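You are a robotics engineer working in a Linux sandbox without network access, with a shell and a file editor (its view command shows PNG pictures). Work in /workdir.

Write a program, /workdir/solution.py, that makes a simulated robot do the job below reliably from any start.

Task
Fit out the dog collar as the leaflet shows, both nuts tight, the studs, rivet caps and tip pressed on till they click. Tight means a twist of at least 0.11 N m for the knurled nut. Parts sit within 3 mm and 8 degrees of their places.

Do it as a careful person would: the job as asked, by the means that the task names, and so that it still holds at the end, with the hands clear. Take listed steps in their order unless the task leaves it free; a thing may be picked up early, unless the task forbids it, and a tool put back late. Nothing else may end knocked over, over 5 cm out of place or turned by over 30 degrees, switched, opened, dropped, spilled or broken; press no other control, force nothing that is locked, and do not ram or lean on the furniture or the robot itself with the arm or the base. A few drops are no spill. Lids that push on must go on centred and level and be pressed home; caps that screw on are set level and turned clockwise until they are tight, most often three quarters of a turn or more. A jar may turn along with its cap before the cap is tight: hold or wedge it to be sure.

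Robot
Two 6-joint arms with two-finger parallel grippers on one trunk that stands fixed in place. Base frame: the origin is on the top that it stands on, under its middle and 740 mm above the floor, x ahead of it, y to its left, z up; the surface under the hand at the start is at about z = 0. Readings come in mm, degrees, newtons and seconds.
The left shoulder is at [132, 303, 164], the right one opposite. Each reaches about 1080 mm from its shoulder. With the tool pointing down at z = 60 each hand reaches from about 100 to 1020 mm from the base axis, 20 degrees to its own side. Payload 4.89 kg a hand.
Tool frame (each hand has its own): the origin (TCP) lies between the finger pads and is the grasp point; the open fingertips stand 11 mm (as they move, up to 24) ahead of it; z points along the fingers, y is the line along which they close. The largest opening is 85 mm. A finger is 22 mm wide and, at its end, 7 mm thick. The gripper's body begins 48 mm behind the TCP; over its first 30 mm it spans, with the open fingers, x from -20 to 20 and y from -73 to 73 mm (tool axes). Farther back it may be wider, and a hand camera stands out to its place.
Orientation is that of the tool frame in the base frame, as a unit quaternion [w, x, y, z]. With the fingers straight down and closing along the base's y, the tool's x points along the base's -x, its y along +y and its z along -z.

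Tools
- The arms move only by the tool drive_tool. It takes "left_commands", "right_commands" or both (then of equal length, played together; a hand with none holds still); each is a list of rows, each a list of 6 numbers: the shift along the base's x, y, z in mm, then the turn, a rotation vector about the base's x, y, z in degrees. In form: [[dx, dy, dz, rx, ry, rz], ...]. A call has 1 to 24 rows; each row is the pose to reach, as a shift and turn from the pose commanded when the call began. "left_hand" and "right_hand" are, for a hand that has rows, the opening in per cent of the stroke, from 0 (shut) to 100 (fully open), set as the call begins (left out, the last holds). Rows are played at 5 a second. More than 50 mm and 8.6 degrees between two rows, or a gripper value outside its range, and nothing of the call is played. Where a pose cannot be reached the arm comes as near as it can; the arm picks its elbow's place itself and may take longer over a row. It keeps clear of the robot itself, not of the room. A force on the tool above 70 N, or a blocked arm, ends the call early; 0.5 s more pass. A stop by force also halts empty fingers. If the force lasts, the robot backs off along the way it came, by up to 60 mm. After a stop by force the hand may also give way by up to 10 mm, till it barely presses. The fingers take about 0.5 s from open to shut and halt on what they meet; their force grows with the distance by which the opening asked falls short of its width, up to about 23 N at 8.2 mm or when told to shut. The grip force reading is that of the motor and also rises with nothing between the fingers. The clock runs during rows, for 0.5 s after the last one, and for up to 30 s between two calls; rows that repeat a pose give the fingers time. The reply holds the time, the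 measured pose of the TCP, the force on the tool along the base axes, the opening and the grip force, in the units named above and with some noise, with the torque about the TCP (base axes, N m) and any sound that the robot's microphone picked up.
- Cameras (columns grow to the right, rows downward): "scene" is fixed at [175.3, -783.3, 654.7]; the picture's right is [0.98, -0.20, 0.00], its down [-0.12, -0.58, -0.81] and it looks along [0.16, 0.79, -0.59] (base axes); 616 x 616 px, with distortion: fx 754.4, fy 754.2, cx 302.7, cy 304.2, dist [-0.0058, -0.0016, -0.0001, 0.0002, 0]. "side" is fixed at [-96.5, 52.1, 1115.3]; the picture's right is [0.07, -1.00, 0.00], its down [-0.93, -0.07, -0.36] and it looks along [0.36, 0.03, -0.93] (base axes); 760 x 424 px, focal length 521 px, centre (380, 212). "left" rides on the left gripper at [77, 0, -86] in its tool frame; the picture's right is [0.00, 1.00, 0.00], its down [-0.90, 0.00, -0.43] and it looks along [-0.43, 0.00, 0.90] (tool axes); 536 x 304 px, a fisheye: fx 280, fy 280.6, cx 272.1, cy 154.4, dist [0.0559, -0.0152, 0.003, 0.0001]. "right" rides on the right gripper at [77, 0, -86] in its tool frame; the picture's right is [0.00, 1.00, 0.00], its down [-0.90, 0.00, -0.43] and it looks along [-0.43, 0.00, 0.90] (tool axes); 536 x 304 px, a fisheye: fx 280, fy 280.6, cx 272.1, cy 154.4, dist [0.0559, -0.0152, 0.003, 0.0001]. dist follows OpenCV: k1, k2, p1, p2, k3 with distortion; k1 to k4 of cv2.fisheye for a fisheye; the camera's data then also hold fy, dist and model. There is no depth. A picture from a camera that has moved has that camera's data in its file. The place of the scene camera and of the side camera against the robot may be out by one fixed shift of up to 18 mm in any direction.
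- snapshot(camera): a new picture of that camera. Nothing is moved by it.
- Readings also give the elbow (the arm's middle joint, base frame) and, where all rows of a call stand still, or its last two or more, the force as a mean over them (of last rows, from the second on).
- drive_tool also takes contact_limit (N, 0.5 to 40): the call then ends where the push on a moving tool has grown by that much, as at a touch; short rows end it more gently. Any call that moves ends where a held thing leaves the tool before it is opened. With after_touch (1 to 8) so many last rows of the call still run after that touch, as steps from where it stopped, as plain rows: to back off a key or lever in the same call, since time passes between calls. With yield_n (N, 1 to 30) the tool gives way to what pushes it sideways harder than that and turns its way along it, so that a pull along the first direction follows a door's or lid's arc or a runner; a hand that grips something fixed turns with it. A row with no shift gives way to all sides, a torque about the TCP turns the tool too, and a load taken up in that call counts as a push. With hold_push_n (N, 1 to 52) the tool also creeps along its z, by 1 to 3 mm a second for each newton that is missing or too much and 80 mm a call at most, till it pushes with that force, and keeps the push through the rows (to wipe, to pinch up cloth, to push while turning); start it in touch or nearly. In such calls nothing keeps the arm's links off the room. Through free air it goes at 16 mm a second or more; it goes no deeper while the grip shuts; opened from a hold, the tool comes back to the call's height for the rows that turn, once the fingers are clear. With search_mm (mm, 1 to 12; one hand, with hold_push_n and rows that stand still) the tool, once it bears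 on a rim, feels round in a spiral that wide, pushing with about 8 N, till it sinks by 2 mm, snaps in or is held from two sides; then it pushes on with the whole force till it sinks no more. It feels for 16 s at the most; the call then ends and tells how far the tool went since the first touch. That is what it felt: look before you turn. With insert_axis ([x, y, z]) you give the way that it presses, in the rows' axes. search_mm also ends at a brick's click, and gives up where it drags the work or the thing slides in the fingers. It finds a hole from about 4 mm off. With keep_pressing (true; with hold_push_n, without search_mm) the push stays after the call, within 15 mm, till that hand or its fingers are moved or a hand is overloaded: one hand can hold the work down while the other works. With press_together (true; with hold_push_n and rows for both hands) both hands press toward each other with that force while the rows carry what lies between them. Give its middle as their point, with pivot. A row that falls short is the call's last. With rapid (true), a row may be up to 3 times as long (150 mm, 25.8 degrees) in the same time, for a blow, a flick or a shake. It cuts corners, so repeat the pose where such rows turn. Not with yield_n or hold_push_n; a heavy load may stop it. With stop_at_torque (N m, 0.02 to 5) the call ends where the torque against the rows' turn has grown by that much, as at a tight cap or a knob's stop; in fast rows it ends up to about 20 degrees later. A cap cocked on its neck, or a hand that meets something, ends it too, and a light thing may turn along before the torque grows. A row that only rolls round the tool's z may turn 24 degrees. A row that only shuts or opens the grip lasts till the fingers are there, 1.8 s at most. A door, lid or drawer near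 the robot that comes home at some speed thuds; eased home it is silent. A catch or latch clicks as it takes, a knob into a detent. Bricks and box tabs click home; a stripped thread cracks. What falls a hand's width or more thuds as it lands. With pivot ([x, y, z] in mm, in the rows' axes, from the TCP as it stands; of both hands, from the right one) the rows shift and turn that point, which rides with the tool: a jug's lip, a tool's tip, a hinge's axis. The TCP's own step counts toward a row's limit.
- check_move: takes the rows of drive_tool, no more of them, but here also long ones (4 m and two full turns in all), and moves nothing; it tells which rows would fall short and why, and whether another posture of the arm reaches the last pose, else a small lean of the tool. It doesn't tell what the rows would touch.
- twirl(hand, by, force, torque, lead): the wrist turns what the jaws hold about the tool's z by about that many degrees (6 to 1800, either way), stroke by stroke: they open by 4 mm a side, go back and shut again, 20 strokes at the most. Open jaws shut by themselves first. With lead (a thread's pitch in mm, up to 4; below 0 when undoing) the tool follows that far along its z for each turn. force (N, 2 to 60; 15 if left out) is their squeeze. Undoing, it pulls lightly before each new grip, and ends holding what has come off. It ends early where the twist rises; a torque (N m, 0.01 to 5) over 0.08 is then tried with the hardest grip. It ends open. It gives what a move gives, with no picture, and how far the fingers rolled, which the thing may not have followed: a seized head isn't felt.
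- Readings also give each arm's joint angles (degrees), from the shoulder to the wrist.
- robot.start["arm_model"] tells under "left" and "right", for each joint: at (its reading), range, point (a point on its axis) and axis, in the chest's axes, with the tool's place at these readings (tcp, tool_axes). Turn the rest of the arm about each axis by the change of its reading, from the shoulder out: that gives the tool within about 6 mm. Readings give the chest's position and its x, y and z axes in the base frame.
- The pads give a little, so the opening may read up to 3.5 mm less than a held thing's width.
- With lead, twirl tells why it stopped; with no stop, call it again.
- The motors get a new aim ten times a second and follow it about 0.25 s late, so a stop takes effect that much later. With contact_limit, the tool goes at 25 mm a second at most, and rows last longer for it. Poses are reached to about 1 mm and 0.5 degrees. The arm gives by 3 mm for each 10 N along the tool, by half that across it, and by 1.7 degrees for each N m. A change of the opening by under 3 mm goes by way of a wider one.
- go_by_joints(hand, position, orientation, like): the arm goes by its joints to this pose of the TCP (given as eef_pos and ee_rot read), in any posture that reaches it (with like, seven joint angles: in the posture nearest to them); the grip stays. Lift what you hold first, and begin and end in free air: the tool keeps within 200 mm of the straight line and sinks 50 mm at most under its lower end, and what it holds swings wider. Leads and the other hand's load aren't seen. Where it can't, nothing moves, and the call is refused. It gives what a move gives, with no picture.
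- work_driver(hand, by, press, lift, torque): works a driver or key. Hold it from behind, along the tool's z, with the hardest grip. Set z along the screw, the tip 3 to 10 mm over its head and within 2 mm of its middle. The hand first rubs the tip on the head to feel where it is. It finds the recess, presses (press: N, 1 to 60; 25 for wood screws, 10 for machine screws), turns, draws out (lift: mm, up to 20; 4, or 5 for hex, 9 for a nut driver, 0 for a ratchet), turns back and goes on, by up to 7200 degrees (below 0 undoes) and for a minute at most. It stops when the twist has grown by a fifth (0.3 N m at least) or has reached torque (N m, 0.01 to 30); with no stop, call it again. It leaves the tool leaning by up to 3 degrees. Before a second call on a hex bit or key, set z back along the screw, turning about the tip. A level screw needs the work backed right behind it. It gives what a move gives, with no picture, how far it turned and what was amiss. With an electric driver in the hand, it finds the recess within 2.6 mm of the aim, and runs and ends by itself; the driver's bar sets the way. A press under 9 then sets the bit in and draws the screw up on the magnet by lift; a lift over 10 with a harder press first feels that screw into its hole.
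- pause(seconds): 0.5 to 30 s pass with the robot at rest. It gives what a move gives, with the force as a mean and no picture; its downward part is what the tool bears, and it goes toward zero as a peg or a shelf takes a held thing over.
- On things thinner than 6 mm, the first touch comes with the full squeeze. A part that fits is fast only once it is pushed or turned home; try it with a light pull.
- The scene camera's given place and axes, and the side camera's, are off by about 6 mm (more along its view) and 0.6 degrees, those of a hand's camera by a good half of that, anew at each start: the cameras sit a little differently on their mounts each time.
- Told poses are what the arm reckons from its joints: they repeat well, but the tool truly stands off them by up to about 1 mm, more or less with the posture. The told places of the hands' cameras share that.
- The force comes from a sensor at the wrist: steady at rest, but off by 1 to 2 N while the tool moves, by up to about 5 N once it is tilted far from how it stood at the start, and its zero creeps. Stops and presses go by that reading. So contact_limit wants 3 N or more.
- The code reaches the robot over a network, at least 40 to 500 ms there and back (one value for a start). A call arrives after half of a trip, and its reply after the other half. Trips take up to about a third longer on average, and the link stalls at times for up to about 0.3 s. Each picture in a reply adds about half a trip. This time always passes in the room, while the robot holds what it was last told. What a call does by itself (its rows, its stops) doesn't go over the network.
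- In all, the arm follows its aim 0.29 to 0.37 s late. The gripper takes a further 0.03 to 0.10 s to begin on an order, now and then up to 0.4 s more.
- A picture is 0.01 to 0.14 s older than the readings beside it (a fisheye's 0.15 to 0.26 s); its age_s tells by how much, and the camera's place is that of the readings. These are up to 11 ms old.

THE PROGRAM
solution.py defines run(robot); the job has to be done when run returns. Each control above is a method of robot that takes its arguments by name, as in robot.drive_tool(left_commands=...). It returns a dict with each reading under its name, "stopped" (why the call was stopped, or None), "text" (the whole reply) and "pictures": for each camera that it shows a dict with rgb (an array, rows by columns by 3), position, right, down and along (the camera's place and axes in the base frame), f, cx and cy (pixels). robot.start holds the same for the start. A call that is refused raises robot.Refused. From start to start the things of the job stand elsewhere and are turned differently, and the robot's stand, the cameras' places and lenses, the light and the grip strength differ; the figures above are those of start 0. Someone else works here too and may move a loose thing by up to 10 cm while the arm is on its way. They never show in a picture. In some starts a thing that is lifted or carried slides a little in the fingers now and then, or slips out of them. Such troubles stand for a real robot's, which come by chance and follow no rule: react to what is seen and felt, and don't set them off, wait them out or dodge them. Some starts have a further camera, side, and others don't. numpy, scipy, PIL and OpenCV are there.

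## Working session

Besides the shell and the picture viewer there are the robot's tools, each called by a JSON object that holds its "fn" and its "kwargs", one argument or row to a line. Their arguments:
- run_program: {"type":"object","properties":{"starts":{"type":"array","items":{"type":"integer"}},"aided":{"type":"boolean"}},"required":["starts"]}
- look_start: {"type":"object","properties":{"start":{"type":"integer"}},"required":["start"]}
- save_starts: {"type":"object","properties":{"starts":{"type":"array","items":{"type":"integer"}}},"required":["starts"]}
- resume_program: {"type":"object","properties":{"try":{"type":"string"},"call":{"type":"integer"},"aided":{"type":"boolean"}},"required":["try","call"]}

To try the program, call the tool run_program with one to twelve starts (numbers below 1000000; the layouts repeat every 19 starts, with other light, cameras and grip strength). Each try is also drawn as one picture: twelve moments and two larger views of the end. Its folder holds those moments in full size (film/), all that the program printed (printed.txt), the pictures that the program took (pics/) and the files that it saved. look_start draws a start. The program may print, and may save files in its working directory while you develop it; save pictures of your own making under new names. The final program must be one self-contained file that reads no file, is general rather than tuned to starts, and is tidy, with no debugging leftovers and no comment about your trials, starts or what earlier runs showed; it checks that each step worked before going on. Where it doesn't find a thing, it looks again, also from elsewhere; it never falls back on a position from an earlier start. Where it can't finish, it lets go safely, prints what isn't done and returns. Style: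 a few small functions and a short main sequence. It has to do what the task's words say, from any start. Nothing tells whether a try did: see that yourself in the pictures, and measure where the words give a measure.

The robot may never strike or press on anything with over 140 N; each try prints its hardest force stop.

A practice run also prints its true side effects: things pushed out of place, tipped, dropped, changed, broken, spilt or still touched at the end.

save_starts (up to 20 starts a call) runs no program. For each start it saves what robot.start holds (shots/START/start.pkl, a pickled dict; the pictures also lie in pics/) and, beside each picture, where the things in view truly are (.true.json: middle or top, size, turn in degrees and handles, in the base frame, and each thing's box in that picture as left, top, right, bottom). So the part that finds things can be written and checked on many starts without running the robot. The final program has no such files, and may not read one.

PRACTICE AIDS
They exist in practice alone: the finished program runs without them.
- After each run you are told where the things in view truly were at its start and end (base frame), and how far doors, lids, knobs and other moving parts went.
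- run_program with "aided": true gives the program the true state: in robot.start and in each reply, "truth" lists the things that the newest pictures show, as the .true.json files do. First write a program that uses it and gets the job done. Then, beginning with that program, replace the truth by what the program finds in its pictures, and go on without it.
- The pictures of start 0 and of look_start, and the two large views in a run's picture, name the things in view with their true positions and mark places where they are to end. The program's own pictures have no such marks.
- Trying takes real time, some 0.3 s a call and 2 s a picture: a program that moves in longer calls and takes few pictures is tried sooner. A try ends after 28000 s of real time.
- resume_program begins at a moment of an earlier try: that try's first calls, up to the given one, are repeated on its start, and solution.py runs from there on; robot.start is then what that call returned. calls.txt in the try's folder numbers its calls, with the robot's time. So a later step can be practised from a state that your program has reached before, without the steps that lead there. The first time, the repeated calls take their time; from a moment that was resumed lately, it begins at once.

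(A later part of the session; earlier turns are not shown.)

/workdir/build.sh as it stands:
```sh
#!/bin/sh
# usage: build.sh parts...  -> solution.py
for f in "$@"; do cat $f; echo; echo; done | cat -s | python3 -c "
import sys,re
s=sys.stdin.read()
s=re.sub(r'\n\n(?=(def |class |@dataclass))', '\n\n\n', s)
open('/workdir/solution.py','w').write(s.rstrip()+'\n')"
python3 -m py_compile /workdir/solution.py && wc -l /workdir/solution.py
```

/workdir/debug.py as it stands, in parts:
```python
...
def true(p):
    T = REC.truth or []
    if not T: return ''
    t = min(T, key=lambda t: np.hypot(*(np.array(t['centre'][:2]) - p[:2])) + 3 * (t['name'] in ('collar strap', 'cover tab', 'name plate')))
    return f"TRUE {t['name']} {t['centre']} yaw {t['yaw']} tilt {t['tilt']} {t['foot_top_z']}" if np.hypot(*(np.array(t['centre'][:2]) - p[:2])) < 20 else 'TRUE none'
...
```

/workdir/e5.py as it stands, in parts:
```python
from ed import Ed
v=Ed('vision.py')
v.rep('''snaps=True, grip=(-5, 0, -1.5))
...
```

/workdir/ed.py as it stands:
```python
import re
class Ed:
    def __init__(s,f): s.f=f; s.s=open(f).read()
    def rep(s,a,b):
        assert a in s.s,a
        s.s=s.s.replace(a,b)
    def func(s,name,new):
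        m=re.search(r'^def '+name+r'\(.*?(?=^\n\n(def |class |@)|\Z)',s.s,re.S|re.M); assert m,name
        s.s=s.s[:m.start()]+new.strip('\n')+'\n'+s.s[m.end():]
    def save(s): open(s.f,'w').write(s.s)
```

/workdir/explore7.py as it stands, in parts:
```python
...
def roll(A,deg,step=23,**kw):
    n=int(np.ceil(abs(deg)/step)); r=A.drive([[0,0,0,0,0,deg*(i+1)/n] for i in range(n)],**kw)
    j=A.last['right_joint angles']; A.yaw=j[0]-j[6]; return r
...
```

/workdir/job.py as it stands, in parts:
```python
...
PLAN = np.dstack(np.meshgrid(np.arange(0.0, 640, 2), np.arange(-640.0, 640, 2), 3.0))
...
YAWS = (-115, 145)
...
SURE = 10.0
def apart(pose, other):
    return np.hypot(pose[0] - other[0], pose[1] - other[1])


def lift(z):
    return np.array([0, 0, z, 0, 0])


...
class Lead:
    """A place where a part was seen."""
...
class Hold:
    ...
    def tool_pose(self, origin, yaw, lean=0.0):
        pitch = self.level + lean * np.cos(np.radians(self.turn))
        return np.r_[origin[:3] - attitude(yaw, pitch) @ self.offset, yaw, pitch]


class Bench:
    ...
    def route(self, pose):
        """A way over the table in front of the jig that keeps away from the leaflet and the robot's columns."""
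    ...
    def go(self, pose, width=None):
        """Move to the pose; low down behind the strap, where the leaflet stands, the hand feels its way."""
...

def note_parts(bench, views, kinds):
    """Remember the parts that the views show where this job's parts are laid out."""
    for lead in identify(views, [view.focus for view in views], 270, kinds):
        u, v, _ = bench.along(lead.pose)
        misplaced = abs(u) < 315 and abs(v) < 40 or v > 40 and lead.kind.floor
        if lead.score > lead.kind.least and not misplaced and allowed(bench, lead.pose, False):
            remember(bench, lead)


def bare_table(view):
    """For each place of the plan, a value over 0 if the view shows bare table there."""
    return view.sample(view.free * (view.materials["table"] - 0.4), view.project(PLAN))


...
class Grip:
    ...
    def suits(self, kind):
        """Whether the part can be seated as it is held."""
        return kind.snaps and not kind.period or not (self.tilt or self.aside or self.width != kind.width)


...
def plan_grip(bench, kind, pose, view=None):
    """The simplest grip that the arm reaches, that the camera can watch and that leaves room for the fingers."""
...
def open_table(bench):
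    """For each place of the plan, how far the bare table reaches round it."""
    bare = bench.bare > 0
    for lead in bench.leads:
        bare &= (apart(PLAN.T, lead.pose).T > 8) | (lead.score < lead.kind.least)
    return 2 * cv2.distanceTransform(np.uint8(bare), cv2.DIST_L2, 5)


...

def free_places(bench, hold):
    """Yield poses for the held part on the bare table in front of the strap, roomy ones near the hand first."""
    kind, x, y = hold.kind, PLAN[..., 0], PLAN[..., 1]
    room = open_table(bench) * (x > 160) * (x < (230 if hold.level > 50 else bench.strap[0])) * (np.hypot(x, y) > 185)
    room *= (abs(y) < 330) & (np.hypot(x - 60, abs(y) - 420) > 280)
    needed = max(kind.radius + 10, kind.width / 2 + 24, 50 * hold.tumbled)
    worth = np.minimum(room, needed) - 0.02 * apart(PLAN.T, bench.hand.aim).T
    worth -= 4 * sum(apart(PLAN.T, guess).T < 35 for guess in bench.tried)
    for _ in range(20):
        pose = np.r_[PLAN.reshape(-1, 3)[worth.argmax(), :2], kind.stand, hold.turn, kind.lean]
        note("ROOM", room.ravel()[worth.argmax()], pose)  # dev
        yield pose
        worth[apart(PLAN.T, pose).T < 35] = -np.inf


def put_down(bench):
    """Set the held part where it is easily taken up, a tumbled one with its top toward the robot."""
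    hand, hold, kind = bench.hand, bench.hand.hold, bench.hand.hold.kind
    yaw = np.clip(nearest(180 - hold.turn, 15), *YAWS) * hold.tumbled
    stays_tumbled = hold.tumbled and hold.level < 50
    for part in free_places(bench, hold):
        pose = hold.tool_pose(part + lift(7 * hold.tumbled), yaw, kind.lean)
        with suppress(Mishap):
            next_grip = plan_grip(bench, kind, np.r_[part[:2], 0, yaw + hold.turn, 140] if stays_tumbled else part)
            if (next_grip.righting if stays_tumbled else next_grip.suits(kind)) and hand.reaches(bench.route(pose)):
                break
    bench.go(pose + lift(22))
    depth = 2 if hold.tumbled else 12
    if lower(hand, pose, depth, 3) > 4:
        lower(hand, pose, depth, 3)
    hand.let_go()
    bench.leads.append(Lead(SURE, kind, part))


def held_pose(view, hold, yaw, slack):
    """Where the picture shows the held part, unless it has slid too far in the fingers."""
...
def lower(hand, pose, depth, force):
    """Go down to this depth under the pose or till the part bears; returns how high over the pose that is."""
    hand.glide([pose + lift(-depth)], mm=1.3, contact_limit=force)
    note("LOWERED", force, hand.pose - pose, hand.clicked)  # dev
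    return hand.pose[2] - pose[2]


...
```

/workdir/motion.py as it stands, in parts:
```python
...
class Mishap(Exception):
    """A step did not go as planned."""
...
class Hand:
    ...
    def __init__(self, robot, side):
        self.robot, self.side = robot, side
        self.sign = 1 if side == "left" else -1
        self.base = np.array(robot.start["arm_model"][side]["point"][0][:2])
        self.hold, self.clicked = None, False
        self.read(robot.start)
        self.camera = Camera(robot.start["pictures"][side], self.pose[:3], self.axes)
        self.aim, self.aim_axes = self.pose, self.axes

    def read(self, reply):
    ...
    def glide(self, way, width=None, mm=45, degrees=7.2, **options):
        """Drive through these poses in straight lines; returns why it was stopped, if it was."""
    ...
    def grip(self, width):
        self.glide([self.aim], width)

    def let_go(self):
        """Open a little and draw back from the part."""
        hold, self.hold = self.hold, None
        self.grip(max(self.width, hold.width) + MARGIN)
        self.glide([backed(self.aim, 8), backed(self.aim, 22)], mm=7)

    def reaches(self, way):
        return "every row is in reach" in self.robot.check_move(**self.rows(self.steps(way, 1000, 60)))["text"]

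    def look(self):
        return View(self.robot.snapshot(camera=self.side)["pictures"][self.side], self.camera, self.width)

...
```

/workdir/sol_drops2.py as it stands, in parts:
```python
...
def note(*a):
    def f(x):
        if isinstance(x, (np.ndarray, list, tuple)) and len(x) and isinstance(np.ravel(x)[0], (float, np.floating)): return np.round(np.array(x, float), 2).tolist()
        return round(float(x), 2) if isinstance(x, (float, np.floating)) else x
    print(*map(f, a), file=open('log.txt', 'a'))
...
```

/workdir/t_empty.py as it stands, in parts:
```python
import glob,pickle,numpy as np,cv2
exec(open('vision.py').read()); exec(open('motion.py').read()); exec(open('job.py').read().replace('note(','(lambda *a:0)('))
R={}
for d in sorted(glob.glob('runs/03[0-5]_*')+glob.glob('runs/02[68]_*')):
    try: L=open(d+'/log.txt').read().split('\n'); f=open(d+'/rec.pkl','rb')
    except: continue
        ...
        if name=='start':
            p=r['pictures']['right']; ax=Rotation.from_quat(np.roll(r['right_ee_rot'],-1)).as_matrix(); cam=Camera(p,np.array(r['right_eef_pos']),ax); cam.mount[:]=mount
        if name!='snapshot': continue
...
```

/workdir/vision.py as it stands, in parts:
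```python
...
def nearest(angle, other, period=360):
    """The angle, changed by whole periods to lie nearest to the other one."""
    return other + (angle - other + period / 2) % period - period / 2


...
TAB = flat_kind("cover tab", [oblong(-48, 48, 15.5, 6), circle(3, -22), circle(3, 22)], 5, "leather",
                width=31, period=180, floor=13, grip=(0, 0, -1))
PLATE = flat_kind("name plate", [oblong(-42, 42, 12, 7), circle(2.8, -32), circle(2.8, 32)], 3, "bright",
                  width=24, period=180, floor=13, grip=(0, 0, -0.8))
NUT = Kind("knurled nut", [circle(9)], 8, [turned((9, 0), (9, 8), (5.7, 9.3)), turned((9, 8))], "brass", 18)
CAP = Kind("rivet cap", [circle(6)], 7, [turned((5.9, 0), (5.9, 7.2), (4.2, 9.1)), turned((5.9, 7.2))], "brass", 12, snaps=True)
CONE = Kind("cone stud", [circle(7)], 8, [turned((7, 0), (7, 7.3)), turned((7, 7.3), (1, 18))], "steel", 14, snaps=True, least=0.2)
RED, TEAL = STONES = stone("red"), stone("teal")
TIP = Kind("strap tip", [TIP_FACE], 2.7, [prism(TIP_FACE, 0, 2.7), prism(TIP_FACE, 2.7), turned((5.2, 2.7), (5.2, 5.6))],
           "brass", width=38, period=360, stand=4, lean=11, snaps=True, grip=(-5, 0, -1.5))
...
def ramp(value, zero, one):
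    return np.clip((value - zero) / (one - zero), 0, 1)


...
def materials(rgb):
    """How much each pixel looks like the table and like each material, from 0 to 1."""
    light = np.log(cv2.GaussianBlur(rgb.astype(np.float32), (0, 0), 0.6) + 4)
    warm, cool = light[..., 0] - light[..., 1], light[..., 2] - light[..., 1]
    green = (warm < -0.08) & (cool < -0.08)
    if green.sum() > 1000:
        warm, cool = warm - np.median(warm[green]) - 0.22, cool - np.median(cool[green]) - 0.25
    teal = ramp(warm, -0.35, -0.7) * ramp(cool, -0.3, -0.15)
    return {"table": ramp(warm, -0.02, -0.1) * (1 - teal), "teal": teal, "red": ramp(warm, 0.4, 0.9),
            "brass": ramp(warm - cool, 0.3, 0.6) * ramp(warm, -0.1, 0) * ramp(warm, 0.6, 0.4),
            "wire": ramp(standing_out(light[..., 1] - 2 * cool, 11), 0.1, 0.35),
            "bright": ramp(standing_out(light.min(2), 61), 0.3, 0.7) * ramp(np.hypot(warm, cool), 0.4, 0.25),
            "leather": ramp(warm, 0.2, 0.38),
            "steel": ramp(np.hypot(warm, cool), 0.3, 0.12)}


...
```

```bash
cd /workdir && python3 - <<'E'
from ed import Ed
v=Ed('vision.py')
v.rep('''    return {"table": ramp(warm, -0.02, -0.1) * (1 - teal), "teal": teal, "red": ramp(warm, 0.4, 0.9),
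            "brass": ramp(warm - cool, 0.3, 0.6) * ramp(warm, -0.1, 0) * ramp(warm, 0.6, 0.4),
''','''    glare = ramp(light[..., 1], 5.38, 5.48)
    return {"table": ramp(warm, -0.02, -0.1) * (1 - teal), "teal": teal, "red": ramp(warm, 0.4, 0.9),
            "brass": np.maximum(ramp(warm - cool, 0.3, 0.6) * ramp(warm, -0.1, 0) * ramp(warm, 0.6, 0.4), glare),
''')
v.save()
j=Ed('job.py')
j.func('put_down','''
def put_down(bench):
    """Set the held part where it is easily taken up; one that stays tumbled is turned for righting it next."""
    hand, hold, kind = bench.hand, bench.hand.hold, bench.hand.hold.kind
    stays_tumbled = hold.tumbled and hold.level < 50
    yaw = np.clip(nearest(180 - hold.turn, 15), *YAWS) if stays_tumbled else 50 * hold.tumbled
    for spot in free_places(bench, hold):
        part = np.r_[spot, kind.stand, yaw + hold.turn, kind.lean]
        pose = hold.tool_pose(part + lift(7 * hold.tumbled), yaw, kind.lean)
        with suppress(Mishap):
            next_grip = plan_grip(bench, kind, np.r_[spot, 0, part[3], 140] if stays_tumbled else part)
            if (next_grip.righting if stays_tumbled else next_grip.suits(kind)) and hand.reaches(bench.route(pose)):
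                break
    bench.go(pose + lift(22))
    depth = 2 if hold.tumbled else 12
    if lower(hand, pose, depth, 3) > 4:
        lower(hand, pose, depth, 3)
    hand.let_go()
    bench.leads.append(Lead(SURE, kind, part))
''')
j.func('free_places','''
def free_places(bench, hold):
    """Yield places for the held part on the bare table in front of the strap, roomy ones near the hand first."""
    kind, x, y = hold.kind, PLAN[..., 0], PLAN[..., 1]
    room = open_table(bench) * (x > 160) * (x < bench.strap[0]) * (np.hypot(x, y) > 185)
    room *= (abs(y) < 330) & (np.hypot(x - 60, abs(y) - 420) > 280)
    needed = max(kind.radius + 10, kind.width / 2 + 24, 50 * hold.tumbled)
    worth = np.minimum(room, needed) - 0.02 * apart(PLAN.T, bench.hand.aim).T
    worth -= 4 * sum(apart(PLAN.T, guess).T < 35 for guess in bench.tried)
    for _ in range(20):
        spot = PLAN.reshape(-1, 3)[worth.argmax(), :2]
        note("ROOM", room.ravel()[worth.argmax()], spot)  # dev
        yield spot
        worth[apart(PLAN.T, spot).T < 35] = -np.inf
''')
j.save()
E
cat > t_gl.py <<'E'
import glob,pickle,numpy as np,cv2,sys
def load(vf):
    g={}; exec(open(vf).read(),g); exec(open('motion.py').read(),g); exec(open('job.py').read().replace('note(','(lambda *a:0)('),g); return g
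G=load(sys.argv[1]); from scipy.spatial.transform import Rotation
names={'knurled nut':'NUT','rivet cap':'CAP','strap tip':'TIP'}
for d in sorted(glob.glob('runs/03[4-7]_*')+glob.glob('runs/026_*'))[::2]:
    try: L=open(d+'/log.txt').read().split('\n'); f=open(d+'/rec.pkl','rb')
    except: continue
    c=[l for l in L if l.startswith('CALIB')]
    if len(c)!=1: continue
    mount=np.array(eval(c[-1][c[-1].rindex('['):])); strap=np.array(eval(c[-1][6:c[-1].index(']')+1])); n=-1; V=[]; T=[]
    while n<9:
        name,kw,r=pickle.load(f)
        if name=='start':
            p=r['pictures']['right']; ax=Rotation.from_quat(np.roll(r['right_ee_rot'],-1)).as_matrix(); cam=G['Camera'](p,np.array(r['right_eef_pos']),ax); cam.mount[:]=mount
        if name!='snapshot': continue
        n+=1
        if n<1: continue
        p=r['pictures']['right']; V.append(G['View']({**p,'rgb':cv2.imdecode(p['rgb'],1)},cam,85)); T+=r.get('truth') or []
    b=G['Bench'](None); b.strap=strap; b.bare=sum(map(G['bare_table'],V)); G['note_parts'](b,V,G['PARTS'])
    out=[]
    for k in G['PARTS']:
        for l in sorted([l for l in b.leads if l.kind is k],key=lambda l:-l.score)[:3]:
            ok=any(np.hypot(*(np.array(t['centre'][:2])-l.pose[:2]))<9 and t['name'].split()[-1]==k.name.split()[-1] for t in T)
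            if k.colour=='brass' or k.name in('name plate','cone stud'): out.append(f"{k.name.split()[-1][0]}{l.score*100:.0f}{'' if ok else 'X'}")
    print(d[5:],' '.join(out),flush=True)
E
python3 t_gl.py vision.py > /tmp/a.txt & sed 's/, glare),/, 0),/' vision.py > /tmp/vis0.py; python3 t_gl.py /tmp/vis0.py > /tmp/b.txt; wait; paste -d'\n' /tmp/a.txt /tmp/b.txt
```

```text
026_start178 p78 n75 n69 c81 c43 s50 s43 t82
026_start178 p78 n68 n62 c81 c36 s50 s43 t66
026_start180 p92 n90 n83 c49 c31 s47 s38 s21X t87
026_start180 p92 n90 n74 c45 c29 s47 s38 s21X t87
026_start182 p93 n84 n76 c88 c64 s45 s41 s22X t72
026_start182 p93 n76 n75 c88 c53 s45 s41 s22X t56
026_start184 p72 n94 n90 c75 c64 s48 s45 s25X t89
026_start184 p72 n87 n83 c73 c53 s48 s45 s25X t81
026_start186 p93 p33X n89 n82 c68 c67 s46 s31 s20X t82
026_start186 p93 p33X n84 n65 c64 c64 s46 s31 s20X t82
026_start188 p85 n92 n80 c85 c77 s46 s39 s21X t89
026_start188 p85 n90 n79 c85 c70 s46 s39 s21X t76
034_start12 p94 n92 n83 c86 c70 s43 s37 s20X t89
034_start12 p94 n91 n69 c86 c62 s43 s37 s20X t88
034_start14 p81 n91 n91 c85 c79 s51 s50 s21X t94
034_start14 p81 n91 n89 c81 c79 s51 s50 s24X t94
034_start16 p92 n93 n92 c89 c81 s55 s39 t94
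034_start16 p92 n93 n92 c89 c80 s55 s39 t93
034_start18 p52 n85 n85 c71 c68 s61 s44 s28X t83
034_start18 p52 n82 n76 c71 c65 s61 s44 s28X t68
035_start210 p85 n91 n87 c90 c77 s65 s39 s25X t85
035_start210 p85 n78 n70 c89 c69 s65 s39 s25X t72
035_start212 p92 n91 n84 c59 c48 s45 s38 s24X t85
035_start212 p92 n91 n73 c54 c41 s45 s38 s24X t67
035_start236 p81 n89 n83 c77 c72 s46 s44 s25X t84
035_start236 p81 n87 n80 c76 c72 s46 s44 s25X t84
035_start241 p72 n87 n84 c62 c41 s48 s46 t88
035_start241 p72 n78 n74 c55 c29 s48 s46 t68
036_start1 p84 n87 n86 c81 c75 s50 s48 s30X t81
036_start1 p84 n83 n74 c81 c74 s50 s48 s30X t67
036_start3 p88 n93 n87 c75 c63 s42 s41 s30X t80
036_start3 p88 n93 n73 c75 c60 s42 s41 s30X t70
037_start1 p84 n86 n86 c82 c69 s56 s47 s25X t82
037_start1 p84 n81 n73 c82 c68 s56 s47 s25X t69
037_start3 p88 n93 n88 c73 c67 s40 s39 s21X t80
037_start3 p88 n93 n74 c73 c62 s40 s39 s21X t70
```

```bash
cd /workdir && cat > flipt.py <<'E'
STEPS = STEPS[:3] + STEPS[-1:]
_aim = aim_at_seat
_n = {}
def aim_at_seat(bench, u, z):
    _n[u] = _n.get(u, 0) + 1
    hand = bench.hand; hold = hand.hold
    if hold.kind is TIP and _n[u] == 1:
        put_down(bench); raise Mishap("put down on purpose")
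    pose = _aim(bench, u, z)
    if hold.kind is TAB and _n[u] <= 3:
        rng = np.random.default_rng(int(abs(bench.strap[0] * 1e5)) + _n[u])
        hand.glide([np.r_[pose[:2] + rng.normal(size=2) * (0, 0.3, 2, 6)[_n[u]], hand.aim[2] + rng.uniform(0, 15), pose[3:]]]); hand.hold = None; hand.grip(hand.width + 11); hand.glide([hand.aim])
        raise Mishap("slipped on purpose")
    return pose
_side = tip_side
def tip_side(view, rough):
    pose = _side(view, rough)
    T = [t for t in REC.truth if t['name'] == 'strap tip']
    if T and T[0]['tilt'] > 90: _n['f'] = 1
    if 'f' not in _n and T:
        note("PRETEND", true(rough)); return np.r_[rough[:2], 0, rough[3] + 180, 180]
    return pose
E
./build.sh vision.py motion.py job.py flipt.py debug.py
```

```text
1361 /workdir/solution.py
```

{"fn": "run_program", "kwargs": {
  "starts": [5,6,7,18],
  "aided": true
}}

```text
start 5: the program ran to its end; ended at 854 s after 484 calls; force stops 0; side effects: none; picture: runs/038_start5/film.png
truly, at the start (base frame, mm): buckle middle [186.0, 289.0, 16.0], turned -90.0 degrees; lead ring middle [187.0, 225.0, 16.0], turned -90.0 degrees; cover tab middle [215.0, 147.0, 16.0], turned -90.0 degrees; name plate middle [159.0, 147.0, 15.0], turned -90.0 degrees; knurled nut middle [105.0, 259.0, 5.0], turned -8.0 degrees; rivet cap middle [214.0, -50.0, 5.0], turned -87.0 degrees; knurled nut middle [164.0, -65.0, 5.0], turned -146.0 degrees; rivet cap middle [26.0, -94.0, 5.0], turned -34.0 degrees; stone stud middle [99.0, 221.0, 7.0], turned 52.0 degrees; cone stud middle [35.0, 99.0, 9.0], turned 36.0 degrees; stone stud middle [385.0, 131.0, 7.0], turned -50.0 degrees; stone stud middle [108.0, 34.0, 7.0], turned 95.0 degrees; cone stud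 middle [361.0, 26.0, 9.0], turned -122.0 degrees; stone stud middle [59.0, 279.0, 7.0], turned -106.0 degrees; strap tip middle [76.0, -66.0, 5.0], turned -143.0 degrees; pattern card middle [506.0, 193.0, 76.0], turned -88.0 degrees
truly, at the end (base frame, mm): buckle middle [294.0, 290.0, 20.0], turned -90.0 degrees; lead ring middle [294.0, 180.0, 20.0], turned -90.0 degrees; cover tab middle [295.0, 233.0, 25.0], turned 90.0 degrees; name plate middle [168.0, 213.0, 15.0], turned -87.0 degrees; knurled nut middle [105.0, 259.0, 5.0], turned -8.0 degrees; rivet cap middle [214.0, -50.0, 5.0], turned -87.0 degrees; knurled nut middle [164.0, -65.0, 5.0], turned -146.0 degrees; rivet cap middle [26.0, -94.0, 5.0], turned -34.0 degrees; stone stud middle [99.0, 221.0, 7.0], turned 52.0 degrees; cone stud middle [35.0, 99.0, 9.0], turned 36.0 degrees; stone stud middle [385.0, 131.0, 7.0], turned -50.0 degrees; stone stud middle [108.0, 34.0, 7.0], turned 95.0 degrees; cone stud middle [361.0, 26.0, 9.0], turned -122.0 degrees; stone stud middle [59.0, 279.0, 7.0], turned -106.0 degrees; strap tip middle [295.0, -203.0, 19.0], turned -90.0 degrees; collar strap middle [295.0, 48.0, 22.0], turned -90.0 degrees
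real 592 from 09:34:52

start 6: the program ran to its end; ended at 809 s after 458 calls; force stops 1, the hardest at 70 N; side effects: none; picture: runs/038_start6/film.png
truly, at the start (base frame, mm): buckle middle [257.0, 20.0, 16.0], turned -89.0 degrees; lead ring middle [258.0, -45.0, 16.0], turned -89.0 degrees; cover tab middle [287.0, -122.0, 16.0], turned -89.0 degrees; name plate middle [231.0, -123.0, 15.0], turned -89.0 degrees; knurled nut middle [460.0, 109.0, 5.0], turned -166.0 degrees; rivet cap middle [183.0, -415.0, 5.0], turned -176.0 degrees; knurled nut middle [370.0, 152.0, 5.0], turned 8.0 degrees; rivet cap middle [342.0, -71.0, 5.0], turned 4.0 degrees; stone stud middle [232.0, -275.0, 7.0], turned 63.0 degrees; cone stud middle [282.0, -330.0, 9.0], turned 172.0 degrees; stone stud middle [295.0, -602.0, 7.0], turned -37.0 degrees; stone stud middle [217.0, -344.0, 7.0], turned -23.0 degrees; cone stud middle [274.0, -214.0, 9.0], turned -66.0 degrees; stone stud middle [264.0, -456.0, 7.0], turned 148.0 degrees; strap tip middle [171.0, -514.0, 5.0], turned -41.0 degrees; pattern card middle [646.0, -139.0, 76.0], turned -93.0 degrees
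truly, at the end (base frame, mm): buckle middle [396.0, -12.0, 20.0], turned -90.0 degrees; lead ring middle [395.0, -122.0, 20.0], turned -89.0 degrees; cover tab middle [396.0, -67.0, 25.0], turned -90.0 degrees; name plate middle [231.0, -123.0, 15.0], turned -89.0 degrees; knurled nut middle [460.0, 109.0, 5.0], turned -166.0 degrees; rivet cap middle [183.0, -415.0, 5.0], turned -176.0 degrees; knurled nut middle [370.0, 152.0, 5.0], turned 8.0 degrees; rivet cap middle [342.0, -71.0, 5.0], turned 4.0 degrees; stone stud middle [232.0, -275.0, 7.0], turned 63.0 degrees; cone stud middle [282.0, -330.0, 9.0], turned 172.0 degrees; stone stud middle [295.0, -602.0, 7.0], turned -37.0 degrees; stone stud middle [217.0, -344.0, 7.0], turned -23.0 degrees; cone stud middle [274.0, -214.0, 9.0], turned -66.0 degrees; stone stud middle [264.0, -456.0, 7.0], turned 148.0 degrees; strap tip middle [394.0, -505.0, 19.0], turned -90.0 degrees; parts rest middle [258.0, -62.0, 7.0], turned -89.0 degrees
real 551 from 09:34:54

start 7: the program ran to its end; ended at 1992 s after 974 calls; force stops 0; side effects: none; picture: runs/038_start7/film.png
truly, at the start (base frame, mm): buckle middle [265.0, 78.0, 16.0], turned -110.0 degrees; lead ring middle [243.0, 18.0, 16.0], turned -110.0 degrees; cover tab middle [242.0, -64.0, 16.0], turned -110.0 degrees; name plate middle [190.0, -45.0, 15.0], turned -110.0 degrees; knurled nut middle [506.0, -18.0, 5.0], turned -65.0 degrees; rivet cap middle [484.0, 102.0, 5.0], turned -63.0 degrees; knurled nut middle [369.0, 181.0, 5.0], turned 67.0 degrees; rivet cap middle [191.0, -207.0, 5.0], turned 48.0 degrees; stone stud middle [481.0, -113.0, 7.0], turned 89.0 degrees; cone stud middle [531.0, -196.0, 9.0],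 turned 32.0 degrees; stone stud middle [296.0, -169.0, 7.0], turned 83.0 degrees; stone stud middle [188.0, -453.0, 7.0], turned -155.0 degrees; cone stud middle [451.0, -170.0, 9.0], turned -73.0 degrees; stone stud middle [495.0, -177.0, 7.0], turned 58.0 degrees; strap tip middle [270.0, -223.0, 5.0], turned -156.0 degrees; leaflet middle [596.0, -462.0, 133.0], turned -89.0 degrees
truly, at the end (base frame, mm): buckle middle [394.0, 88.0, 20.0], turned -90.0 degrees; lead ring middle [395.0, -21.0, 20.0], turned -90.0 degrees; cover tab middle [400.0, 32.0, 38.0], turned 90.0 degrees; name plate middle [190.0, -45.0, 15.0], turned -110.0 degrees; knurled nut middle [506.0, -18.0, 5.0], turned -65.0 degrees; rivet cap middle [484.0, 102.0, 5.0], turned -63.0 degrees; knurled nut middle [369.0, 181.0, 5.0], turned 67.0 degrees; rivet cap middle [191.0, -207.0, 5.0], turned 48.0 degrees; stone stud middle [481.0, -113.0, 7.0], turned 89.0 degrees; cone stud middle [531.0, -196.0, 9.0], turned 32.0 degrees; stone stud middle [296.0, -169.0, 7.0], turned 83.0 degrees; stone stud middle [188.0, -453.0, 7.0], turned -155.0 degrees; cone stud middle [451.0, -170.0, 9.0], turned -73.0 degrees; stone stud middle [495.0, -177.0, 7.0], turned 58.0 degrees; strap tip middle [270.0, -223.0, 5.0], turned -156.0 degrees; parts rest middle [237.0, 2.0, 7.0], turned -110.0 degrees
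Stopped: the cover tab could not be fitted. Not fitted: cover tab, strap tip
real 1819 from 09:34:51

start 18: the program ran to its end; ended at 764 s after 482 calls; force stops 0; side effects: none; picture: runs/038_start18/film.png
truly, at the start (base frame, mm): buckle middle [185.0, 363.0, 16.0], turned -97.0 degrees; lead ring middle [178.0, 299.0, 16.0], turned -97.0 degrees; cover tab middle [197.0, 219.0, 16.0], turned -97.0 degrees; name plate middle [141.0, 225.0, 15.0], turned -97.0 degrees; knurled nut middle [80.0, 234.0, 5.0], turned 26.0 degrees; rivet cap middle [191.0, 58.0, 5.0], turned -169.0 degrees; knurled nut middle [147.0, 132.0, 5.0], turned 22.0 degrees; rivet cap middle [73.0, 135.0, 5.0], turned 49.0 degrees; stone stud middle [414.0, 118.0, 7.0], turned -10.0 degrees; cone stud middle [223.0, -327.0, 9.0], turned -80.0 degrees; stone stud middle [219.0, 10.0, 7.0], turned 155.0 degrees; stone stud middle [257.0, -283.0, 7.0], turned -56.0 degrees; cone stud middle [198.0, -100.0, 9.0], turned 54.0 degrees; stone stud middle [112.0, -183.0, 7.0], turned 101.0 degrees; strap tip middle [164.0, 16.0, 5.0], turned 93.0 degrees; leaflet middle [518.0, -184.0, 133.0], turned -90.0 degrees
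truly, at the end (base frame, mm): buckle middle [297.0, 338.0, 20.0], turned 90.0 degrees; lead ring middle [297.0, 228.0, 20.0], turned -90.0 degrees; cover tab middle [296.0, 282.0, 25.0], turned -91.0 degrees; name plate middle [137.0, 224.0, 15.0], turned -93.0 degrees; knurled nut middle [80.0, 234.0, 5.0], turned 26.0 degrees; rivet cap middle [191.0, 58.0, 5.0], turned -169.0 degrees; knurled nut middle [147.0, 132.0, 5.0], turned 22.0 degrees; rivet cap middle [73.0, 135.0, 5.0], turned 49.0 degrees; stone stud middle [414.0, 118.0, 7.0], turned -10.0 degrees; cone stud middle [223.0, -327.0, 9.0], turned -80.0 degrees; stone stud middle [220.0, 11.0, 7.0], turned 155.0 degrees; stone stud middle [257.0, -283.0, 7.0], turned -56.0 degrees; cone stud middle [198.0, -100.0, 9.0], turned 54.0 degrees; stone stud middle [112.0, -183.0, 7.0], turned 101.0 degrees; strap tip middle [294.0, -154.0, 19.0], turned -91.0 degrees; collar strap middle [295.0, 97.0, 22.0], turned -90.0 degrees
real 543 from 09:34:53
```

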